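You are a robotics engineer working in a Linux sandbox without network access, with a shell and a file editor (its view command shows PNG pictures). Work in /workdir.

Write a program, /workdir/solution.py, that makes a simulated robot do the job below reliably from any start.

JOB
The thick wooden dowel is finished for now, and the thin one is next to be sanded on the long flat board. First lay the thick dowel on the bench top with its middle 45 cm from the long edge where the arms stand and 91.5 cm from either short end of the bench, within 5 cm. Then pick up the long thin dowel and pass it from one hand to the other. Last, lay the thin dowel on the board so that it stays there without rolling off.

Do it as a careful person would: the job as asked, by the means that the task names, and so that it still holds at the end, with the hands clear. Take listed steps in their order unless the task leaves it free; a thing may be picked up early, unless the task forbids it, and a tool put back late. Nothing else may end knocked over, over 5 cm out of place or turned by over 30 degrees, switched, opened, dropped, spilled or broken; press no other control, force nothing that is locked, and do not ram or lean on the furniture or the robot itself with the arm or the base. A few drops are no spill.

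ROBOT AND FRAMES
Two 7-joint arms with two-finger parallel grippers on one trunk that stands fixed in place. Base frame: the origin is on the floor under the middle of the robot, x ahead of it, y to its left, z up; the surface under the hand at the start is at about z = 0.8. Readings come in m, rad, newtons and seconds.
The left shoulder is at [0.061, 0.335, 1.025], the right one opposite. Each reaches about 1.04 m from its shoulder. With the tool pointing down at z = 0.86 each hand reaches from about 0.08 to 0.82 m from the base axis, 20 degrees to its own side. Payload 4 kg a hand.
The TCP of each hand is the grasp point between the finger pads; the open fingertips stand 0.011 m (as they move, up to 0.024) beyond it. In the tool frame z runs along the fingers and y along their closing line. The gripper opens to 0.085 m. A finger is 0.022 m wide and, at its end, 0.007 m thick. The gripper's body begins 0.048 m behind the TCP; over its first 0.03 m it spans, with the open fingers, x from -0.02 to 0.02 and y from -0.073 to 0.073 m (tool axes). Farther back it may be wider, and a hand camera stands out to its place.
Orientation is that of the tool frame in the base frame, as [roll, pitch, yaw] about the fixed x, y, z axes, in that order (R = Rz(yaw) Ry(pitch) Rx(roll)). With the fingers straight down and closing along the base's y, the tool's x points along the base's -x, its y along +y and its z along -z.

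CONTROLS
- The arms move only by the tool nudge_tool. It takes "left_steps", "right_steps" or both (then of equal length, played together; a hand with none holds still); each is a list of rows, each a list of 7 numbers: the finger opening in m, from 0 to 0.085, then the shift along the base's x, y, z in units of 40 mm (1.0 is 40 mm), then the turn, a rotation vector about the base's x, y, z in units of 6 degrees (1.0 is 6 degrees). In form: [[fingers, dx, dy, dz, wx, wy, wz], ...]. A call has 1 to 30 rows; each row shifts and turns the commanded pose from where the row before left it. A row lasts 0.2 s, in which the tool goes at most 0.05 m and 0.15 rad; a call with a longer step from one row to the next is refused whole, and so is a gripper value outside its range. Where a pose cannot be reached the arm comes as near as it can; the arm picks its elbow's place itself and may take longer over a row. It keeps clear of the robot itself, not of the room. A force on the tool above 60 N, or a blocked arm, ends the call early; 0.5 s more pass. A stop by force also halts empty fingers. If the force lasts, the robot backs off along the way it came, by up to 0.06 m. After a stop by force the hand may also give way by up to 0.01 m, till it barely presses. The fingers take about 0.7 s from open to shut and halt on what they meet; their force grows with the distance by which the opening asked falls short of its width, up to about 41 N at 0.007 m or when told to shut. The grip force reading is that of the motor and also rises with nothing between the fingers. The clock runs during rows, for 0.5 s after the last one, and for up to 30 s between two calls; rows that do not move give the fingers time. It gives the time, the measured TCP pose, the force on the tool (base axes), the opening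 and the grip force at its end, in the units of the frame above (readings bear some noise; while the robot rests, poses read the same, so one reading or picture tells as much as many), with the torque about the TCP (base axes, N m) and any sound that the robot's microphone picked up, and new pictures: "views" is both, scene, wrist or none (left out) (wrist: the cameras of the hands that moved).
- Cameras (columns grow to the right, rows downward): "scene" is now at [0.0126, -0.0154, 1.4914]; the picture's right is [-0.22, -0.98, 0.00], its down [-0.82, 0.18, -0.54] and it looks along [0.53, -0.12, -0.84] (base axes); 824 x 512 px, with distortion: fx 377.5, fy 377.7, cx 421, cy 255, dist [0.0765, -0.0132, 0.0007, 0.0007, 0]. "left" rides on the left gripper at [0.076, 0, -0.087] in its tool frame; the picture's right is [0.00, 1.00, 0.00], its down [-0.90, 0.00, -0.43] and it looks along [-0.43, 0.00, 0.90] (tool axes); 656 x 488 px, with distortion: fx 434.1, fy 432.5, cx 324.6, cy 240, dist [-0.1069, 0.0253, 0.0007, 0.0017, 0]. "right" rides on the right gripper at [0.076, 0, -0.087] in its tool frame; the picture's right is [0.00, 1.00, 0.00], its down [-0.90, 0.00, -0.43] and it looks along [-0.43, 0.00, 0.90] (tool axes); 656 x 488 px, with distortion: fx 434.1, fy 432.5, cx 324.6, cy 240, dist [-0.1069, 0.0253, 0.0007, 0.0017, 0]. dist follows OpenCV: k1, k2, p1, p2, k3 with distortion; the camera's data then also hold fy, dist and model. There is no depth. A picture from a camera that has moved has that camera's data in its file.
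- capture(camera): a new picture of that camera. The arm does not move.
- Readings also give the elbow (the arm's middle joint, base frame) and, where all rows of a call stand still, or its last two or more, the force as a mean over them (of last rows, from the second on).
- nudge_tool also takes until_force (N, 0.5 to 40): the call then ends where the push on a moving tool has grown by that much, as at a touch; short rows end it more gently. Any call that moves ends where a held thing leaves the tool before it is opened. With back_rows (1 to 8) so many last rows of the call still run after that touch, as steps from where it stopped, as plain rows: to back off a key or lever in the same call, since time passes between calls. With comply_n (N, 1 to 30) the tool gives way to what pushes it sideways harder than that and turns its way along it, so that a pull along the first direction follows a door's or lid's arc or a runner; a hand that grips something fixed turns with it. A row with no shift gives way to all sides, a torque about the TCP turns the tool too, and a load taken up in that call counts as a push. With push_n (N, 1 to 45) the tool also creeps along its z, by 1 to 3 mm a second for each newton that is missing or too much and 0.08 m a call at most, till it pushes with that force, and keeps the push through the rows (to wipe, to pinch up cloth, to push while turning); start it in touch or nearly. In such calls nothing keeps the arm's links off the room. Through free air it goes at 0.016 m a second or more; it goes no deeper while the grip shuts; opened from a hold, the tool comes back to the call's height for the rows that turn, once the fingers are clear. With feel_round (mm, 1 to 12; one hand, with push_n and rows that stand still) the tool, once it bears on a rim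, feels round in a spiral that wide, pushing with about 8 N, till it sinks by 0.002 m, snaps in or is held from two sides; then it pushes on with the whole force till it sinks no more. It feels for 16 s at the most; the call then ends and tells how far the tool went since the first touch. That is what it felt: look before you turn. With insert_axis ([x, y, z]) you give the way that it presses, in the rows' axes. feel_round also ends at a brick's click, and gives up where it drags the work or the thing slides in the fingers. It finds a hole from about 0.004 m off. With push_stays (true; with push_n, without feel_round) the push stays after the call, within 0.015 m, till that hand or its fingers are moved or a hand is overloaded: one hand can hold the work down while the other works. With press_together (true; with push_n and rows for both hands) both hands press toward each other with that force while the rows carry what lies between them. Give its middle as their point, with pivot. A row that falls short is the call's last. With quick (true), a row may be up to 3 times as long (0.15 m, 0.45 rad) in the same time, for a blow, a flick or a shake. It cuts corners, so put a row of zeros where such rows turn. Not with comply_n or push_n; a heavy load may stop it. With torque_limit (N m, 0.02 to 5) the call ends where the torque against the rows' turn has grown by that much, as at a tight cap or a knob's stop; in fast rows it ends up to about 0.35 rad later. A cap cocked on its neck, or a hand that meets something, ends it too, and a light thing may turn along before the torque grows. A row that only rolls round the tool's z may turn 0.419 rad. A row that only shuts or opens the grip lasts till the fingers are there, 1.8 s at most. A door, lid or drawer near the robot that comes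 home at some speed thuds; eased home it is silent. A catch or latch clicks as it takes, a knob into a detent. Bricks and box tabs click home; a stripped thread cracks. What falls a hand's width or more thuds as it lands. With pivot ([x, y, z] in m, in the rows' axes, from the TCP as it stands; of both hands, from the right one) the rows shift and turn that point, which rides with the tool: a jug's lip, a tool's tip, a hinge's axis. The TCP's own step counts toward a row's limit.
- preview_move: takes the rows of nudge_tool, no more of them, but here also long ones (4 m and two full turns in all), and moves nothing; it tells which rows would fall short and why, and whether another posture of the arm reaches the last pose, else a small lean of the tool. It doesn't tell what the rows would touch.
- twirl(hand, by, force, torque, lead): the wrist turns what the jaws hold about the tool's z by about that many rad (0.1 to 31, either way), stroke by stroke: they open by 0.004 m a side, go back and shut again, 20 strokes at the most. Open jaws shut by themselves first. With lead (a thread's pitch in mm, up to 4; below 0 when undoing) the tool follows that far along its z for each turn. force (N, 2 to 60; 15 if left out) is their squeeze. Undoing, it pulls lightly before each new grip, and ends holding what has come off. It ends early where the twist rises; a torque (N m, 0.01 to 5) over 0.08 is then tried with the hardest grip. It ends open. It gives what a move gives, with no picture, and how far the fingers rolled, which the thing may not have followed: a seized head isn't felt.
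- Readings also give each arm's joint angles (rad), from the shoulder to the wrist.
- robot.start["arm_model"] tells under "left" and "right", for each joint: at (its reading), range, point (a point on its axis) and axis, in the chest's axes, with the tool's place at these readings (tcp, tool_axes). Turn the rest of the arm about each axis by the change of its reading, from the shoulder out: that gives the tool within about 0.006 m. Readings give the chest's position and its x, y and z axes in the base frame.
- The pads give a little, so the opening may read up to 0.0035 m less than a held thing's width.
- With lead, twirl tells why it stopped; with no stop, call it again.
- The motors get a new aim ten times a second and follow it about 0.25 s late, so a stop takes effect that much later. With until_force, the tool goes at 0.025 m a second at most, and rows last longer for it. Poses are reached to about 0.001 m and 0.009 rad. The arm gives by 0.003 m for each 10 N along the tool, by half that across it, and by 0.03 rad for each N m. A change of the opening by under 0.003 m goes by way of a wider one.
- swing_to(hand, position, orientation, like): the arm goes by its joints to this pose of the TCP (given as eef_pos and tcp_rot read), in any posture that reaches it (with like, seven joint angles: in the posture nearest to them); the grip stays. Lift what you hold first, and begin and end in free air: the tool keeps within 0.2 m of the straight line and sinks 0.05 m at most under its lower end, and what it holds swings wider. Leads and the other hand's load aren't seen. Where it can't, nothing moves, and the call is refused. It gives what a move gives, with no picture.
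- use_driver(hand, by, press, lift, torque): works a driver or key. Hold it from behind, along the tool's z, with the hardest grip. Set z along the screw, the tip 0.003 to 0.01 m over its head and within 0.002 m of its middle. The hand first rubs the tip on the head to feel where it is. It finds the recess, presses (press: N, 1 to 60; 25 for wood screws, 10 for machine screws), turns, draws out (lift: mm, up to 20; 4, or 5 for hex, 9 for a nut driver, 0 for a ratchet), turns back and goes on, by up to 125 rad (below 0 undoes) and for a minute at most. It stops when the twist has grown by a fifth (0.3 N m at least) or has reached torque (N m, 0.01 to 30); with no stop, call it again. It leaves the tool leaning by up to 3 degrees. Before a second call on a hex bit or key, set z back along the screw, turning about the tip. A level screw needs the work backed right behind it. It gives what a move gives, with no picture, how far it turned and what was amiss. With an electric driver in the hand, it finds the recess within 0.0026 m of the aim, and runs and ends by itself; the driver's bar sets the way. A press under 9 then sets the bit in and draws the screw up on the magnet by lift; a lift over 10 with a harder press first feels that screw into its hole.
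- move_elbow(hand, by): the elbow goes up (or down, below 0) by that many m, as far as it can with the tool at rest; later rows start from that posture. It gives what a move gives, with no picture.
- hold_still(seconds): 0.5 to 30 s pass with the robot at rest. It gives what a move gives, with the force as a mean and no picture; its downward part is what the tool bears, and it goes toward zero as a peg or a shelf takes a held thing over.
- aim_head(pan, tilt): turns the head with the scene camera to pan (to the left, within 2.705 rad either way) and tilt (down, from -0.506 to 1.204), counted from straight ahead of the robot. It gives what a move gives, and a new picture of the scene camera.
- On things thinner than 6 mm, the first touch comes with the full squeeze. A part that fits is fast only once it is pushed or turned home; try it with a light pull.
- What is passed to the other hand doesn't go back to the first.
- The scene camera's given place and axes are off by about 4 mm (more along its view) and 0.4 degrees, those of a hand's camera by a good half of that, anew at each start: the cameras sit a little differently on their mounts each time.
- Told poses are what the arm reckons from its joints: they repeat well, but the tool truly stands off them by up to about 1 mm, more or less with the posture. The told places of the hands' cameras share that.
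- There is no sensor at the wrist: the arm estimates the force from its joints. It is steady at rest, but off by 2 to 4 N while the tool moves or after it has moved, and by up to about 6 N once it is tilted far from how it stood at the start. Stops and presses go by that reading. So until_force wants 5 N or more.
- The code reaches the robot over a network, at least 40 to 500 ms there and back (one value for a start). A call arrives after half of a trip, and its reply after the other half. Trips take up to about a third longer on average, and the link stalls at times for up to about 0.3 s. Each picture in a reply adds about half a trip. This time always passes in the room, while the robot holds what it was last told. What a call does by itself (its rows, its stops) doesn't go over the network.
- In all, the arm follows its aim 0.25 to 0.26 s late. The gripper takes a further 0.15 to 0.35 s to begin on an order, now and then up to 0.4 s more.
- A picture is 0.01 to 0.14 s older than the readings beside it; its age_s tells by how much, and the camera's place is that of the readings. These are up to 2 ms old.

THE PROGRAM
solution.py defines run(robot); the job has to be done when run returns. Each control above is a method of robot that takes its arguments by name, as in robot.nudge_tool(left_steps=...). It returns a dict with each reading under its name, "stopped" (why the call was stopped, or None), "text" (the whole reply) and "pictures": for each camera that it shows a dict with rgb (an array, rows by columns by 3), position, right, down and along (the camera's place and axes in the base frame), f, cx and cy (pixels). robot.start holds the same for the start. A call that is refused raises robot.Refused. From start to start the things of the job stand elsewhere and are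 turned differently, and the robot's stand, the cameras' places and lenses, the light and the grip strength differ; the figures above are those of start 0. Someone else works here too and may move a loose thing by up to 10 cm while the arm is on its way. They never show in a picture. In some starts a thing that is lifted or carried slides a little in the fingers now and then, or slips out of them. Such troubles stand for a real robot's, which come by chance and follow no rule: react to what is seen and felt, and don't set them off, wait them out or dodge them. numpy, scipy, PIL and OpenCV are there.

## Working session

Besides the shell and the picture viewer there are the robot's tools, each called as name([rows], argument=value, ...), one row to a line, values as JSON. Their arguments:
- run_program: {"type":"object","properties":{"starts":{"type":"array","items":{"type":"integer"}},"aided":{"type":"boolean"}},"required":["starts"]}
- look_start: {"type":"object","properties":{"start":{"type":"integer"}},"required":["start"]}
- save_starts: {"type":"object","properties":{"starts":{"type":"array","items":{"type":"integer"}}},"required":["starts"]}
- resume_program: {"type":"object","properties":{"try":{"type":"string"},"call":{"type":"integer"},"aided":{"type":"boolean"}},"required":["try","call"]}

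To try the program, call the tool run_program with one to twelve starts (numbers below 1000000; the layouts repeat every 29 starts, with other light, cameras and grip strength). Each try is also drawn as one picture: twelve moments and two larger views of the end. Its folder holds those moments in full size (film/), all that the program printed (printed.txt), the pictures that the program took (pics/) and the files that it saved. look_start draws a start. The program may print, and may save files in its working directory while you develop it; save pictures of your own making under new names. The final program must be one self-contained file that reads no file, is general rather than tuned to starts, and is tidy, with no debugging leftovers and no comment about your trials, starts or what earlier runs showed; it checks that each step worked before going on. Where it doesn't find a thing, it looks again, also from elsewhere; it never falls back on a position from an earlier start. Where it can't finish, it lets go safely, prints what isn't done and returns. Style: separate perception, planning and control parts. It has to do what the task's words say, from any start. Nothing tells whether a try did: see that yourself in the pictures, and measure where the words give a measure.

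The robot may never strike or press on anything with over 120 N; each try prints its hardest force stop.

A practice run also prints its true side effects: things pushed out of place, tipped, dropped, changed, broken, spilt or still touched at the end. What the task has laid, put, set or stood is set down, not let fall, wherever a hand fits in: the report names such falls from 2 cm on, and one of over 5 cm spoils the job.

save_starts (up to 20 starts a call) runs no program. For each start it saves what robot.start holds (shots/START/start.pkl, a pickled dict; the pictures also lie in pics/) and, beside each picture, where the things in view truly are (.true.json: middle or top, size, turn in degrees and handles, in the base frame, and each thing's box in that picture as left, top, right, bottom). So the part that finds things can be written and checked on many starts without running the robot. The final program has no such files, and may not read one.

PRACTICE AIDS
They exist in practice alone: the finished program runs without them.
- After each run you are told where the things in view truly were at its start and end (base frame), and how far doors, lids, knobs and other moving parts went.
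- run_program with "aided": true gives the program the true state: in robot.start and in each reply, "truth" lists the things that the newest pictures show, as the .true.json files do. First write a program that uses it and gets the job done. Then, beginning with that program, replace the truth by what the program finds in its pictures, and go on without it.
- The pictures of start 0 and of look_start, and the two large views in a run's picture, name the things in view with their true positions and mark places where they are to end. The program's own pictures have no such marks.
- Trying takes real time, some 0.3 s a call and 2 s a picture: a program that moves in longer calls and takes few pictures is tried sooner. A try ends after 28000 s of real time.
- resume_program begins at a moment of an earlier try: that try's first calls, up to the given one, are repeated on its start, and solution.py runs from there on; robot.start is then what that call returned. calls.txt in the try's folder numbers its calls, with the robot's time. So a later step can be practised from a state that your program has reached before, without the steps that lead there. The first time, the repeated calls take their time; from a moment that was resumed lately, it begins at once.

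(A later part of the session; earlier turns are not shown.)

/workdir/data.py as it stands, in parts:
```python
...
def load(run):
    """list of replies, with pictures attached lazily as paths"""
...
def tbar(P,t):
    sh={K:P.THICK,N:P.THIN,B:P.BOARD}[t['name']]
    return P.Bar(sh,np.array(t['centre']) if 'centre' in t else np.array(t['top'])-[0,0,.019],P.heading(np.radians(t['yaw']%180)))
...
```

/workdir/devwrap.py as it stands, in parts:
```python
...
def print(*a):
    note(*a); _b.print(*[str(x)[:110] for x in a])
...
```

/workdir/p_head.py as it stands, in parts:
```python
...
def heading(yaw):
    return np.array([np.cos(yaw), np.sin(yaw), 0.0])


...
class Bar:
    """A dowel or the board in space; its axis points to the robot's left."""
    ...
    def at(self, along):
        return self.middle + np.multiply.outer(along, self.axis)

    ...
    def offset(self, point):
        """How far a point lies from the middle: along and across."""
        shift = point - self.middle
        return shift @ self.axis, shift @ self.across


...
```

```bash
cd /workdir && cat p_plan.py p_ctl.py
```

```text
# ------------------------------------------------------------------ planning

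def fingertip_reach(opening):
    """How far the fingertips stand beyond the TCP."""
    return np.interp(opening, [0.016, 0.032, 0.06, 0.085], [0.0245, 0.0235, 0.019, 0.011])


def shoulder_distance(hand, point):
    return np.hypot(point[0] - SHOULDER[0], point[1] - SIDE[hand] * SHOULDER[1])


def reach_lean(hand, point):
    """How far the fingers must point away from the robot for the arm to get to a point."""
    upright = np.sqrt(ARM_LENGTH ** 2 - (point[2] + HAND_LENGTH - SHOULDER[2]) ** 2)
    return np.clip((shoulder_distance(hand, point) - upright) / HAND_LENGTH, 0.0, 0.4)


@dataclass(frozen=True)
class Grasp:
    """How a hand sits on a dowel: from above, with its camera on its own side."""
    hand: str
    shape: Shape
    along: float  # TCP from the dowel's middle
    above: float  # TCP over its axis
    pitch: float = 0.0  # turn of the hand about the closing line

    @classmethod
    def planned(cls, hand, shape, along, clearance):
        """The deepest grasp that leaves the fingertips that far above the dowel's underside."""
        return cls(hand, shape, along, fingertip_reach(shape.width) - shape.height / 2 + clearance)

    def _turn(self, pitch):
        return Rotation.from_euler("zy", [0.0 if self.hand == "left" else np.pi, pitch])

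    def pose(self, bar):
        """Tool pose that puts the dowel there."""
        point = bar.at(self.along)
        frame = (Rotation.from_matrix(np.c_[bar.axis, bar.across, np.cross(bar.axis, bar.across)])
                 * Rotation.from_euler("x", -reach_lean(self.hand, point)))
        return point + frame.apply([0, 0, -self.above]), frame * self._turn(self.pitch)

    def bar(self, pose):
        """Where the dowel is at a tool pose."""
        frame = pose[1] * self._turn(self.pitch).inv()
        return Bar(self.shape, pose[0] + frame.apply([-self.along, 0, self.above]), frame.apply([1, 0, 0]))

    def fitted(self, bar, pose):
        """The grasp that has the dowel there at this tool pose."""
        x, _, z = (pose[1] * self._turn(0.0).inv()).inv().apply(bar.axis)
        pitch = np.arctan2(z, x)
        along, _, below = (pose[1] * self._turn(pitch).inv()).inv().apply(pose[0] - bar.middle)
        return Grasp(self.hand, self.shape, along, -below, pitch)


def thick_goal(bench):
    return Bar(THICK, bench.at(GOAL_DEPTH) + THICK.height / 2 * UP, bench.axis)


def thin_goal(board, clutter):
    """On the board's middle line, shifted along it as little as keeps it clear of other things."""
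    lengthwise, sideways = board.offset(clutter)
    shifts = np.array(sorted(steps((THIN.length - BOARD.length) / 2, 0.005), key=abs))
    beyond = np.maximum(np.abs(lengthwise - shifts[:, None]) - THIN.length / 2, 0)
    clearance = np.hypot(beyond, sideways).min(1, initial=END_CLEARANCE)
    middle = board.at(shifts[np.argmax(clearance)]) + (BOARD.height + THIN.height) / 2 * UP
    return Bar(THIN, middle, board.axis)


def handover_place(goal, thick):
    """Over the free strip between the board and the thick dowel, abreast of the goal."""
    gap = goal.offset(thick.middle)[1]
    return Bar(THIN, goal.middle + gap / 2 * goal.across, goal.axis).at_height(CARRY_Z[THIN])


def lies_at(bar, goal):
    """Whether the thick dowel is on the bench and well within the tolerance of its goal."""
    miss = bar.middle - goal.middle
    return np.linalg.norm(miss) < 0.03 and abs(miss[2]) < 0.005


def lies_on(bar, board):
    """Whether a dowel lies along the board, well away from its long edges."""
    lengthwise, sideways = board.offset(bar.at(np.array([-1, 0, 1]) * BOARD.length / 2))
    return abs(lengthwise[1]) < BOARD.length / 4 and np.all(np.abs(sideways) < BOARD.width / 2 - 0.015)


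# ------------------------------------------------------------------- control

class Setback(Exception):
    """A step did not work as planned."""


class Arms:
    """Moves the hands and keeps the newest readings."""

    def __init__(self, robot):
        self.robot = robot
        self.reading = robot.start
        self.opening = dict.fromkeys(HANDS, WIDE_OPEN)

    def pose(self, hand):
        return tool_pose(self.reading, hand)

    def width(self, hand):
        return self.reading[f"{hand}_width"]

    def holds(self, hand, shape):
        return self.opening[hand] == 0 and -0.002 < self.width(hand) - shape.width < 0.003

    def _travel(self, hand, pose, stride, eased, **options):
        """Goes along a straight line by at most stride a row; returns why it stopped, if it did."""
        place, turn = self.pose(hand)
        shift, twist = pose[0] - place, (pose[1] * turn.inv()).as_rotvec()
        rows = max(np.linalg.norm(shift) / stride, np.linalg.norm(twist) / min(3 * stride, 0.14))
        shares = np.ones(max(int(np.ceil(rows * (1.4 if eased else 1))), 2))
        if eased:
            shares = 0.4 + np.sin(np.pi * (np.arange(len(shares)) + 0.5) / len(shares))
        step = np.r_[shift / 0.04, twist / np.radians(6)] / shares.sum()
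        rows = [[self.opening[hand], *(step * share).tolist()] for share in shares]
        for first in range(0, len(rows), 30):
            self.reading = self.robot.nudge_tool(**{f"{hand}_steps": rows[first:first + 30]}, **options)
            if self.reading["stopped"]:
                break
        return self.reading["stopped"]

    def move(self, hand, pose, stride=FREE_STRIDE):
        """Goes to a pose through free air."""
        stopped = self._travel(hand, pose, stride, eased=True)
        place, turn = self.pose(hand)
        if np.linalg.norm(place - pose[0]) > 0.005 or (turn * pose[1].inv()).magnitude() > 0.04:
            raise Setback(f"the {hand} hand did not get to its aim ({stopped or 'out of reach'})")

    def approach(self, hand, pose):
        """Goes slowly to a pose close to other things, stopping at any touch."""
        stopped = self._travel(hand, pose, 0.005, eased=False, until_force=10)
        if np.linalg.norm(self.pose(hand)[0] - pose[0]) > 0.004:
            raise Setback(f"the {hand} hand met something on its way ({stopped})")

    def feel_down(self, hand, depth):
        """Sinks by up to depth; tells whether the hand or its load came to bear."""
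        place, turn = self.pose(hand)
        return bool(self._travel(hand, (place - depth * UP, turn), 0.002, eased=False, until_force=7))

    def grip(self, hand, opening, rows=2):
        self.opening[hand] = opening
        self.reading = self.robot.nudge_tool(**{f"{hand}_steps": [[opening, 0, 0, 0, 0, 0, 0]] * rows})

    def release(self, hand):
        """Opens a little first, so that a round thing comes to rest between the fingers, then rises."""
        width = self.width(hand)
        self.grip(hand, min(width + 0.006, WIDE_OPEN), rows=4)
        self.grip(hand, min(width + 0.025, WIDE_OPEN), rows=3)
        self.rise(hand)

    def rise(self, hand):
        place, turn = self.pose(hand)
        if place[2] < CLEAR_Z:
            self._travel(hand, (place - turn.apply([0, 0, CLEAR_Z - place[2]]), turn), 0.015, eased=True)

    def let_go(self, hand):
        """Sets down whatever the hand holds, right where it is."""
        if self.opening[hand] == 0 and self.width(hand) > 0.005:
            self.feel_down(hand, self.pose(hand)[0][2] - BENCH_Z - 0.01)
            self.release(hand)

    def park(self, hand, place=PARK):
        """Brings an empty hand up to its lookout, in a posture with the elbow high."""
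        side = SIDE[hand]
        target = place * [1, side, 1]
        if np.linalg.norm(self.pose(hand)[0] - target) < 0.01 and self.opening[hand] == WIDE_OPEN:
            return
        self.rise(hand)
        self.opening[hand] = WIDE_OPEN
        now, turn = self.pose(hand)
        over = np.array([PARK[0], side * np.clip(side * now[1], 0.2, PARK[1]), PARK[2]])
        self._travel(hand, (over, turn), FREE_STRIDE, eased=True)
        self.reading = self.robot.swing_to(hand=hand, position=target.tolist(),
                                           orientation=[np.pi, 0.0, side * np.pi / 2], like=PARK_JOINTS)


class Eyes:
    """Takes pictures and turns them into views."""

    def __init__(self, robot, arms):
        self.robot, self.arms = robot, arms

    def _view(self, camera, reply):
        capsules = robot_capsules(self.robot.start["arm_model"], self.arms.reading, camera)
        return View(camera, reply["pictures"][camera], capsules)

    def view(self, camera):
        return self._view(camera, self.robot.capture(camera=camera))

    def look(self):
        """The head's view and those of both hands."""
        return [self.view(camera) for camera in ("scene", *HANDS)]

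    def look_around(self, pan):
        """The hands' views and the head's to both sides and ahead."""
        views = [self._view("scene", self.robot.aim_head(pan=side, tilt=HEAD_TILT)) for side in (pan, -pan, 0.0)]
        return views + [self.view(hand) for hand in HANDS]
```

```bash
cd /workdir && cat p_job.py; cat devwrap.py; cat mkinj.py; cat rep.py
```

```text
# ------------------------------------------------------------------- the job

class Job:
    """Looks at how things stand, does the first step that is still open, and looks again."""

    def __init__(self, robot):
        self.robot = robot
        self.arms = Arms(robot)
        self.eyes = Eyes(robot, self.arms)
        self.bench = self.clutter = None
        self.seen = {}
        self.passed = False
        self.laid = set()
        self.open_steps = [LAY_THICK, PASS_THIN, LAY_THIN]

    def update(self, views, *shapes):
        """Finds the board and the given dowels; tells whether all of them showed."""
        for shape in (BOARD, *shapes):
            board = None if shape is BOARD else self.seen[BOARD]
            bar = find_bar(views, shape, board, near=self.seen.get(shape))
            if bar is None:
                return False
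            self.seen[shape] = bar
        return True

    def locate(self, shape):
        """Where a thing is now, seen from where the hands are."""
        dowels = [shape] if shape.round else []
        if not (self.update(self.eyes.look(), *dowels) or self.update(self.eyes.look_around(0.3), *dowels)):
            raise Setback(f"the {shape.name} is out of sight")
        return self.seen[shape]

    def survey(self):
        """Finds everything with the hands out of the way, from several lookouts if need be."""
        for place, pan in LOOKOUTS:
            for hand in HANDS:
                self.arms.park(hand, place)
            if self.bench and self.update(self.eyes.look(), THICK, THIN):
                return
            views = self.eyes.look_around(pan)
            if self.update(views, THICK, THIN):
                self.bench = self.bench or find_bench(views, self.seen[BOARD].middle)
                if self.bench:
                    self.clutter = find_clutter(views, self.bench, self.seen[BOARD])
                    return
        raise Setback("the bench, the board and the dowels could not all be found")

    def pick(self, hand, shape, along):
        """Closes a hand on a dowel where it rests; returns the grasp."""
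        arms, bar = self.arms, self.seen[shape]
        grasp = Grasp.planned(hand, shape, along, TIP_CLEARANCE[shape])
        opening = arms.opening[hand] = shape.width + 0.04
        for _ in range(4):
            arms.move(hand, grasp.pose(bar.raised(HOVER)))
            aimed, bar = bar, self.locate(shape)
            if bar.distance(aimed) < 0.015:
                break
        else:
            raise Setback(f"the {shape.name} does not stay in place")
        arms.approach(hand, grasp.pose(bar.raised(0.006)))
        support = 0.0
        if arms.feel_down(hand, 0.025):
            support = arms.pose(hand)[0][2] - fingertip_reach(opening) - bar.at(along)[2] + shape.height / 2
        note("support", support)
        aimed, bar = bar, self.locate(shape)
        if bar.distance(aimed) > 0.02 or support > 0.006:
            raise Setback(f"the {shape.name} is not between the fingers")
        bar = bar.raised(support if support > -0.006 else 0.0)
        arms.move(hand, grasp.pose(bar), SLOW_STRIDE)
        self.laid.discard(shape)
        arms.grip(hand, 0.0)
        self.check_hold(grasp)
        return grasp

    def check_hold(self, grasp):
        if not self.arms.holds(grasp.hand, grasp.shape):
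            raise Setback(f"the {grasp.hand} hand does not hold the {grasp.shape.name}")

    def held(self, grasp):
        return grasp.bar(self.arms.pose(grasp.hand))

    def carry(self, grasp, bar, stride=CARRY_STRIDE):
        self.arms.move(grasp.hand, grasp.pose(bar), stride)
        self.check_hold(grasp)

    def lift(self, grasp):
        self.carry(grasp, self.held(grasp).at_height(CARRY_Z[grasp.shape]), SLOW_STRIDE)

    def level(self, grasp, place, correction):
        """Measures how the dowel has slid or tipped in the fingers, and brings it back to place."""
        pose = self.arms.pose(grasp.hand)
        view = self.eyes.view("scene")
        view.axes = correction.apply(view.axes)
        bar = find_held(view, grasp.bar(pose), pose[1].apply([0, 1, 0]))
        if bar is None:
            return grasp
        found = grasp.fitted(bar, pose)
        note("level", grasp, found)
        if abs(found.above - grasp.above) > 0.015:
            return grasp
        if abs(found.pitch) > 0.25 or abs(found.along) > 0.12:
            raise Setback(f"the {grasp.shape.name} has shifted too far in the fingers")
        self.carry(found, place, SLOW_STRIDE)
        return found

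    def set_down(self, grasp):
        """Lowers the dowel from just over its place till it bears, and lets go."""
        bears = self.arms.feel_down(grasp.hand, LOW + 0.012)
        self.check_hold(grasp)
        if not bears:
            raise Setback(f"nothing bears the {grasp.shape.name}")
        self.seen[grasp.shape] = self.held(grasp)
        self.arms.release(grasp.hand)
        self.laid.add(grasp.shape)

    def lay_thick(self):
        goal = thick_goal(self.bench)
        grasp = self.pick("left", THICK, 0.0)
        self.lift(grasp)
        self.carry(grasp, goal.at_height(CARRY_Z[THICK]))
        self.arms.approach(grasp.hand, grasp.pose(goal.raised(LOW)))
        self.set_down(grasp)

    def pass_thin(self):
        """Picks the thin dowel up with the giver; returns the receiver's grasp."""
        arms = self.arms
        giver = self.pick(GIVER, THIN, SIDE[GIVER] * HAND_GAP / 2)
        correction = sight_correction(self.eyes.view("scene"), self.held(giver), self.seen[BOARD])
        self.lift(giver)
        place = handover_place(thin_goal(self.seen[BOARD], self.clutter), self.seen[THICK])
        bar = self.held(giver)
        self.carry(giver, Bar(THIN, bar.at(bar.offset(place.middle)[0]), bar.axis))
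        self.carry(giver, place)
        receiver = Grasp.planned(RECEIVER, THIN, SIDE[RECEIVER] * HAND_GAP / 2, 0.0)
        arms.opening[RECEIVER] = THIN.width + 0.04
        arms.move(RECEIVER, replace(receiver, along=receiver.along + SIDE[RECEIVER] * 0.04).pose(place.raised(0.06)))
        giver = self.level(giver, place, correction)
        receiver = replace(receiver, along=giver.along + SIDE[RECEIVER] * HAND_GAP)
        arms.approach(RECEIVER, receiver.pose(self.held(giver)))
        self.check_hold(giver)
        arms.grip(RECEIVER, 0.0)
        self.check_hold(receiver)
        arms.grip(GIVER, THIN.width + 0.04, rows=5)
        self.check_hold(receiver)
        self.passed = True
        now, turn = arms.pose(GIVER)
        arms.move(GIVER, (now + 0.06 * UP + SIDE[GIVER] * 0.04 * place.axis, turn), CARRY_STRIDE)
        arms.park(GIVER)
        self.check_hold(receiver)
        return self.level(receiver, place, correction)

    def lay_thin(self, grasp):
        """Brings the held thin dowel onto the board, following the board if that is moved."""
        goal = thin_goal(self.seen[BOARD], self.clutter)
        for _ in range(4):
            self.carry(grasp, goal.at_height(CARRY_Z[THIN]))
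            aimed, goal = goal, thin_goal(self.locate(BOARD), self.clutter)
            if goal.distance(aimed) > 0.015:
                continue
            self.arms.approach(grasp.hand, grasp.pose(goal.raised(LOW)))
            aimed, goal = goal, thin_goal(self.locate(BOARD), self.clutter)
            if goal.distance(aimed) < 0.015:
                self.set_down(grasp)
                return
            self.lift(grasp)
        raise Setback("the board does not stay in place")

    def thin_rests(self):
        """Whether the thin dowel lies on the board and stays there."""
        before = self.seen[THIN]
        if not lies_on(before, self.seen[BOARD]):
            return False
        self.robot.hold_still(seconds=3)
        after = self.locate(THIN)
        return lies_on(after, self.seen[BOARD]) and abs(before.offset(after.middle)[1]) < 0.003

    def review(self):
        self.survey()
        done = {LAY_THICK: THICK in self.laid and lies_at(self.seen[THICK], thick_goal(self.bench)),
                PASS_THIN: self.passed,
                LAY_THIN: self.passed and THIN in self.laid and self.thin_rests()}
        self.open_steps = [step for step in done if not done[step]]

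    def advance(self):
        if LAY_THICK in self.open_steps:
            self.lay_thick()
        elif PASS_THIN in self.open_steps:
            self.lay_thin(self.pass_thin())
        else:
            grasp = self.pick(RECEIVER, THIN, 0.0)
            self.lift(grasp)
            self.lay_thin(grasp)

    def let_go(self):
        """Sets down what is held. Of two hands on the thin dowel, the receiver lets go first."""
        if all(self.arms.opening[hand] == 0 for hand in HANDS):
            self.arms.release(RECEIVER if self.arms.holds(GIVER, THIN) else GIVER)
        for hand in HANDS:
            self.arms.let_go(hand)


def run(robot):
    job = Job(robot)
    for rounds_left in reversed(range(MAX_ROUNDS)):
        try:
            job.review()
            if not job.open_steps or not rounds_left:
                break
            job.advance()
        except (Setback, robot.Refused) as trouble:
            print(f"Setback: {trouble}")
            job.let_go()
    print("Not done: " + "; ".join(job.open_steps) if job.open_steps else "The job is done.")


import json as _json, sys as _sys, inspect as _inspect, builtins as _b
_out=open('trace.txt','w'); _R=[None]
def note(*a):
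    def f(x):
        if isinstance(x,Grasp): return f'G({x.hand} al{x.along*1000:.1f} ab{x.above*1000:.1f} p{np.degrees(x.pitch):.2f})'
        if isinstance(x,float): return f'{x:.4f}'
        return str(x)
    _b.print(f'[{_R[0].n}]',*map(f,a),file=_out,flush=True)
def print(*a):
    note(*a); _b.print(*[str(x)[:110] for x in a])
class _Log:
    def __init__(s,robot):
        s._r=robot; s.start=robot.start; s.Refused=robot.Refused; s.n=0; _R[0]=s
        s.f=open('log.jsonl','w'); s.put('start',{},robot.start)
    def put(s,name,kw,r):
        d={k:v for k,v in r.items() if k not in('pictures',)}
        fr=_sys._getframe(2); st=[]
        while fr: st.append(fr.f_code.co_name); fr=fr.f_back
        st=st[:st.index('run')] if 'run' in st else st
        d['cams']=list(r.get('pictures',{}) or {}); d['n']=s.n; d['call']=name; d['tag']='/'.join(x for x in st[::-1] if x[0] not in '_<'); d['kw']={k:v for k,v in kw.items() if 'steps' not in k}
        s.f.write(_json.dumps(d,default=lambda o:o.tolist())+'\n'); s.f.flush()
    def __getattr__(s,name):
        def call(**kw):
            r=getattr(s._r,name)(**kw); s.n+=1; s.put(name,kw,r); return r
        return call
_find_bar=find_bar
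def find_bar(views,shape,board,near=None):
    b=_find_bar(views,shape,board,near)
    note('found',shape.name,None if b is None else _json.dumps([*b.middle.round(4),round(np.degrees(b.yaw),2),round(np.degrees(np.arcsin(b.axis[2])),1)]))
    return b
_find_bench=find_bench
def find_bench(*a):
    b=_find_bench(*a); note('bench',b and (b.at(.45).round(4),b.axis.round(3))); return b
_run=run
def run(robot):
    _run(_Log(robot))
import sys
plan=sys.argv[1]
open('inj.py','w').write(f'''
_LAY={open('layouts.txt').read()}
_PLAN={plan}
_mv=Arms._travel; _S={{}}
def _stack():
    fr=_sys._getframe(1); st=[]
    while fr: st.append(fr.f_code.co_name); fr=fr.f_back
    return '/'.join(st[::-1])
def _travel(self,hand,pose,stride,eased,**o):
    if 'todo' not in _S:
        k=min(_LAY,key=lambda s:np.linalg.norm(np.array(_LAY[s])-self.robot.start['left_eef_pos'])); _S['todo']=list(_PLAN.get(k,[])); note('plan',k,_S['todo'])
    if _S['todo'] and _stack().endswith(_S['todo'][0][0]+'/move/_travel'):
        share=_S['todo'].pop(0)[1]; w=self.width(hand); real=self.robot
        class Drop:
            def nudge_tool(s,**kw):
                rows=np.array(kw[hand+'_steps']); d=np.cumsum(np.linalg.norm(rows[:,1:4],axis=1)); k=min(np.searchsorted(d,share*d[-1]),len(rows)-1)
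                rows[k:,0]=w+.006
                real.nudge_tool(**{{hand+'_steps':rows[:k+3].tolist()}})
                r=real.nudge_tool(**{{hand+'_steps':[[0,0,0,0,0,0,0]]*2}}); note('injected drop'); return r
        self.robot=Drop()
        try: return _mv(self,hand,pose,stride,eased,**o)
        finally: self.robot=real
    return _mv(self,hand,pose,stride,eased,**o)
Arms._travel=_travel
''')
"""summary of a dev run: python rep.py [-v] run..."""
import sys,json,re,numpy as np
from data import *
from scipy.spatial.transform import Rotation as R
verbose='-v' in sys.argv
NM={'thick dowel':K,'thin dowel':N,'board':B}
def c(t): return np.array(t['centre']) if 'centre' in t else np.array(t['top'])-[0,0,.019]
for run in [a for a in sys.argv[1:] if a[0]!='-']:
    L=load(run); T=open(run+'/trace.txt').read().splitlines(); aided='truth' in L[0]
    worst={}; out=[]
    for l in T:
        m=re.match(r'\[(\d+)\] found (thick dowel|thin dowel|board) (.*)',l)
        if m:
            d=L[int(m[1])]
            if m[3]=='None': out.append(l+' '+d['tag']); continue
            v=json.loads(m[3]); t=tr(d,NM[m[2]]) if aided else None
            if t:
                y=np.radians(t['yaw']%180); e=np.array(v[:3])-c(t)
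                e=np.array([e@[np.cos(y),np.sin(y),0],e@[np.sin(y),-np.cos(y),0],e[2]])*1000; e=np.r_[e,(v[3]-t['yaw']+90)%180-90]
                w=worst.setdefault(m[2],np.zeros(4)); w[:]=np.where(abs(e)>abs(w),e,w)
                if verbose or abs(e[0])>15 or abs(e[1])>6 or abs(e[2])>4 or abs(e[3])>1.5: out.append(f'{l} err {e.round(1)} {d["tag"]}')
            elif verbose: out.append(l+' '+d['tag'])
        elif 'level' in l: out.append(re.sub(r'G\([^)]*\) ','',l,count=1))
        elif 'bench' in l and not verbose and 'Setback' not in l and 'Not' not in l: pass
        else: out.append(l)
    S=[d for d in L if 'left_elbow' in d]
    print('==',run,'grip',max(max(d['left_gripper_force'],d['right_gripper_force']) for d in S),'t',S[-1]['time'],'min elbow z',min(d['left_elbow'][2] for d in S),min(d['right_elbow'][2] for d in S),'q7',min(d['left_joint angles'][6] for d in S[2:]),min(d['right_joint angles'][6] for d in S[2:]))
    if aided: print('   worst',{k:v.round(1).tolist() for k,v in worst.items()})
    print('   '+('\n   ' if verbose else ' | ').join(out))
    prev={}
    for d in L:
        st=d.get('stopped')
        if st and 'as much as was asked' not in st: print('   stop',d['n'],d['tag'],st[:150])
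        snd=[l for l in d.get('text','').split('\n') if re.search('sound|heard|thud',l)]
        if snd: print('   sound',d['n'],d['tag'],snd)
        if aided and 'left_width' in d:
            for t in d.get('truth',[]):
                if t['name'] in (K,N,B):
                    held=any(d[h+'_gripper_force']>10 and d[h+'_width']>.005 for h in('left','right'))
                    p=prev.get(t['name'])
                    if p is not None and np.linalg.norm(c(t)-p[0])>.008 and not (held or p[1]) : print('   moved',d['n'],d['tag'],t['name'],p[0],c(t),t['yaw'],t.get('tilt'))
                    prev[t['name']]=(c(t),held)
```

View /workdir/start0/pics/000_scene.png

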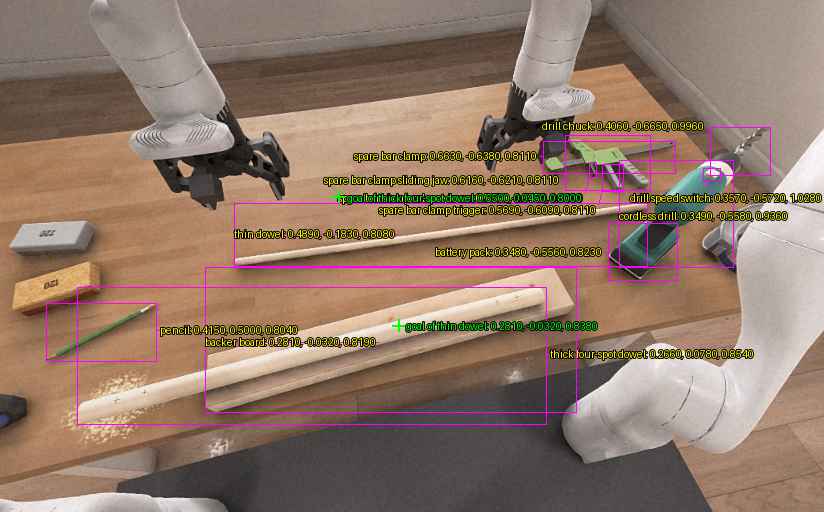

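```bash
cd /workdir && cat data.py ev2.py | head -120; ls shots | head -50; ls runs; cat hist.py
```

```text
import json,glob,os,cv2,numpy as np,pickle
def load(run):
    """list of replies, with pictures attached lazily as paths"""
    L=[json.loads(l) for l in open(run+'/log.jsonl')]
    files={c:sorted(glob.glob(f'{run}/pics/*_{c}.png')) for c in('scene','left','right')}
    idx={c:0 for c in files}; state={}; known={}
    for d in L:
        if 'left_eef_pos' in d: state=d
        d['state']=state; d['paths']={}
        known.update({t['name']:t for t in d.get('truth',[])}); d['known']=dict(known)
        for c in d['cams']:
            d['paths'][c]=files[c][idx[c]]; idx[c]+=1
    for c in files: assert idx[c]==len(files[c]),(run,c)
    return L
def pic(path):
    p=json.load(open(path[:-4]+'.json'))
    for k in('position','right','down','along','dist'): p[k]=np.array(p[k],float)
    p['rgb']=cv2.imread(path)[...,::-1].copy(); return p
def tr(d,name):
    return d['known'].get(name)
K='thick four-spot dowel';N='thin dowel';B='backer board top'
def view(P,L,d,c):
    p=pic(d['paths'][c]); return P.View(c,p,P.robot_capsules(L[0]['arm_model'],d['state'],c))
def tbar(P,t):
    sh={K:P.THICK,N:P.THIN,B:P.BOARD}[t['name']]
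    return P.Bar(sh,np.array(t['centre']) if 'centre' in t else np.array(t['top'])-[0,0,.019],P.heading(np.radians(t['yaw']%180)))
def plot(curves,lo,hi,title,W=480,H=300):
    im=np.full((H,W,3),255,np.uint8); rng=np.random.default_rng(1)
    for c in curves:
        col=rng.integers(0,200,3).tolist()
        x=np.linspace(0,W-1,len(c)); y=(hi-c)/(hi-lo)*H; ok=np.isfinite(y)
        cv2.polylines(im,[np.c_[x[ok],y[ok]].astype(np.int32)],False,col,1,cv2.LINE_AA)
    cv2.line(im,(W//2,0),(W//2,H),(200,200,200)); cv2.putText(im,title+f' [{lo},{hi}]',(4,14),0,.5,(0,0,0)); cv2.rectangle(im,(0,0),(W-1,H-1),0)
    return im
import percep as P, numpy as np, glob, time,sys
from data import *
def err(b,t):
    if b is None: return 'NONE'.ljust(28)
    a,c=t.offset(b.middle); return f'al{a*1000:5.0f} ac{c*1000:5.1f} z{(b.middle[2]-t.middle[2])*1000:3.0f} y{np.degrees(b.yaw-t.yaw):4.1f}'
for run in sorted(glob.glob('runs/00[45]_*')):
    if run.endswith('t7'): continue
    L=load(run)
    for tag in('survey','survey2','final'):
        ds=[d for d in L if d['tag']==tag and d['cams']]
        V={}
        for d in ds:
            for c in d['cams']: V[c]=(d,c)
        V=[view(P,L,*a) for a in V.values()]
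        out=''; board=None; t0=time.time()
        for n in (B,K,N):
            t=tbar(P,tr(ds[-1],n))
            b=P.find_bar(V,t.shape,board)
            sh=P.fit_bar(V,b,board)[0] if b else 0
            if n==B: board=b
            out+=f'| {sh:.2f} {err(b,t)} '
        print(run[14:].ljust(2),tag[-2:],out,f'{time.time()-t0:.1f}')
0
1
10
11
12
13
14
15
16
17
18
19
2
20
21
22
23
24
25
26
27
28
3
4
5
6
7
8
9
003_start0
004_start0
004_start3
005_start1
005_start12
005_start13
005_start2
005_start25
005_start26
005_start4
005_start5
005_start6
005_start7
005_start8
005_start9
006_start15
006_start7
007_start39
007_start40
007_start43
007_start45
007_start46
007_start47
007_start48
007_start49
007_start50
007_start51
007_start52
007_start53
008_start58
008_start59
008_start60
008_start61
008_start62
import sys,numpy as np
from data import *
from scipy.spatial.transform import Rotation as R
L=load(sys.argv[1]); a,b=int(sys.argv[2]),int(sys.argv[3]); name={'K':K,'N':N}[sys.argv[4]] if len(sys.argv)>4 else N
for d in L[a:b]:
    t=[t for t in d.get('truth',[]) if t['name']==name]
    if 'left_width' in d or (t and d['kw'].get('camera')=='scene'):
        s=d['state']
        print(d['n'],s['time'],'/'.join(d['tag'].split('/')[1:])[-26:],*(f"{h[0]}{np.round(s[h+'_eef_pos'],3)} w{s[h+'_width']} g{s[h+'_gripper_force']}" for h in('left','right') if s[h+'_eef_pos'][2]<1.1),(t[0]['centre'],t[0]['yaw'],t[0]['tilt']) if t else '')
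```

```bash
cd /workdir && python - <<'E'
import json,glob,numpy as np,percep as P
from data import *
for s in range(29):
    T={}
    for f in glob.glob(f'shots/{s}/**/*.true.json',recursive=True):
        d=json.load(open(f)); d=d if isinstance(d,list) else d.get('things',d)
        for t in d: T[t['name']]=t
    b,n,k=[tbar(P,T[x]) for x in (B,N,K)]
    g=np.array(T['bench top']['top'])+[.16,0,0]
    goal=P.Bar(P.THICK,g,P.heading(np.pi/2))
    pts=n.at(np.linspace(-.457,.457,50)); al,ac=goal.offset(pts); m=abs(al)<.381
    al2,ac2=b.offset(pts); m2=abs(al2)<.33
    print(s,'thin rel',(n.middle-g)[:2].round(3),'yaw',round(np.degrees(n.yaw),1),'min axis dist to goal',(-ac[m]).min().round(3),'to board edge',(ac2[m2].min()-.0445).round(3), 'ends y',(pts[[0,-1],1]-g[1]+.045).round(2))
print({k:(v.get('centre') or v.get('top'),v.get('size')) for k,v in T.items()}, g)
E
```

```text
0 thin rel [-0.161 -0.228] yaw 87.0 min axis dist to goal 0.137 to board edge 0.139 ends y [-0.64  0.27]
1 thin rel [-0.19  -0.127] yaw 89.0 min axis dist to goal 0.182 to board edge 0.113 ends y [-0.54  0.37]
2 thin rel [-0.177 -0.19 ] yaw 94.0 min axis dist to goal 0.165 to board edge 0.134 ends y [-0.6   0.31]
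3 thin rel [-0.15 -0.1 ] yaw 85.0 min axis dist to goal 0.11 to board edge 0.133 ends y [-0.51  0.4 ]
4 thin rel [-0.161 -0.224] yaw 89.0 min axis dist to goal 0.153 to board edge 0.144 ends y [-0.64  0.28]
5 thin rel [-0.166 -0.155] yaw 83.0 min axis dist to goal 0.11 to board edge 0.114 ends y [-0.56  0.34]
6 thin rel [-0.159 -0.099] yaw 92.0 min axis dist to goal 0.15 to board edge 0.159 ends y [-0.51  0.4 ]
7 thin rel [-0.144 -0.211] yaw 85.0 min axis dist to goal 0.104 to board edge 0.149 ends y [-0.62  0.29]
8 thin rel [-0.173 -0.158] yaw 95.0 min axis dist to goal 0.154 to board edge 0.132 ends y [-0.57  0.34]
9 thin rel [-0.122 -0.119] yaw 96.0 min axis dist to goal 0.096 to board edge 0.18 ends y [-0.53  0.38]
10 thin rel [-0.181 -0.155] yaw 87.0 min axis dist to goal 0.157 to board edge 0.115 ends y [-0.57  0.35]
11 thin rel [-0.151 -0.105] yaw 92.0 min axis dist to goal 0.142 to board edge 0.167 ends y [-0.52  0.4 ]
12 thin rel [-0.162 -0.264] yaw 91.0 min axis dist to goal 0.16 to board edge 0.148 ends y [-0.68  0.24]
13 thin rel [-0.155 -0.232] yaw 91.0 min axis dist to goal 0.153 to board edge 0.156 ends y [-0.64  0.27]
14 thin rel [-0.134 -0.171] yaw 87.0 min axis dist to goal 0.11 to board edge 0.163 ends y [-0.58  0.33]
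15 thin rel [-0.192 -0.119] yaw 88.0 min axis dist to goal 0.176 to board edge 0.106 ends y [-0.53  0.38]
16 thin rel [-0.171 -0.208] yaw 91.0 min axis dist to goal 0.168 to board edge 0.14 ends y [-0.62  0.29]
17 thin rel [-0.153 -0.137] yaw 86.0 min axis dist to goal 0.121 to board edge 0.137 ends y [-0.55  0.36]
18 thin rel [-0.138 -0.171] yaw 92.0 min axis dist to goal 0.131 to board edge 0.178 ends y [-0.58  0.33]
19 thin rel [-0.142 -0.149] yaw 96.0 min axis dist to goal 0.118 to board edge 0.157 ends y [-0.56  0.35]
20 thin rel [-0.142 -0.189] yaw 98.0 min axis dist to goal 0.117 to board edge 0.138 ends y [-0.6   0.31]
21 thin rel [-0.163 -0.228] yaw 87.0 min axis dist to goal 0.139 to board edge 0.137 ends y [-0.64  0.27]
22 thin rel [-0.171 -0.11 ] yaw 97.0 min axis dist to goal 0.138 to board edge 0.126 ends y [-0.52  0.39]
23 thin rel [-0.185 -0.107] yaw 88.0 min axis dist to goal 0.169 to board edge 0.112 ends y [-0.52  0.39]
24 thin rel [-0.162 -0.161] yaw 87.0 min axis dist to goal 0.138 to board edge 0.133 ends y [-0.57  0.34]
25 thin rel [-0.11 -0.15] yaw 85.0 min axis dist to goal 0.07 to board edge 0.178 ends y [-0.56  0.35]
26 thin rel [-0.13  -0.221] yaw 86.0 min axis dist to goal 0.098 to board edge 0.167 ends y [-0.63  0.28]
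27 thin rel [-0.134 -0.115] yaw 94.0 min axis dist to goal 0.116 to board edge 0.182 ends y [-0.53  0.39]
28 thin rel [-0.177 -0.101] yaw 91.0 min axis dist to goal 0.172 to board edge 0.136 ends y [-0.51  0.4 ]
{'thick four-spot dowel': ([0.216, 0.028, 0.854], [0.762, 0.032, 0.032]), 'bench top': ([0.44, -0.005, 0.8], [1.76, 0.52]), 'thin dowel': ([0.423, -0.106, 0.808], [0.914, 0.016, 0.016]), 'backer board top': ([0.231, -0.082, 0.838], [0.66, 0.088]), 'backer board': ([0.231, -0.082, 0.819], [0.66, 0.089, 0.038]), 'cordless drill': ([0.299, -0.608, 0.936], [0.14, 0.066, 0.179]), 'pencil': ([0.365, 0.45, 0.804], [0.172, 0.008, 0.008]), 'spare bar clamp': ([0.613, -0.688, 0.811], [0.02, 0.1, 0.333]), 'spare bar clamp release lever': ([0.546, -0.624, 0.81], None)} [ 0.6   -0.005  0.8  ]
```

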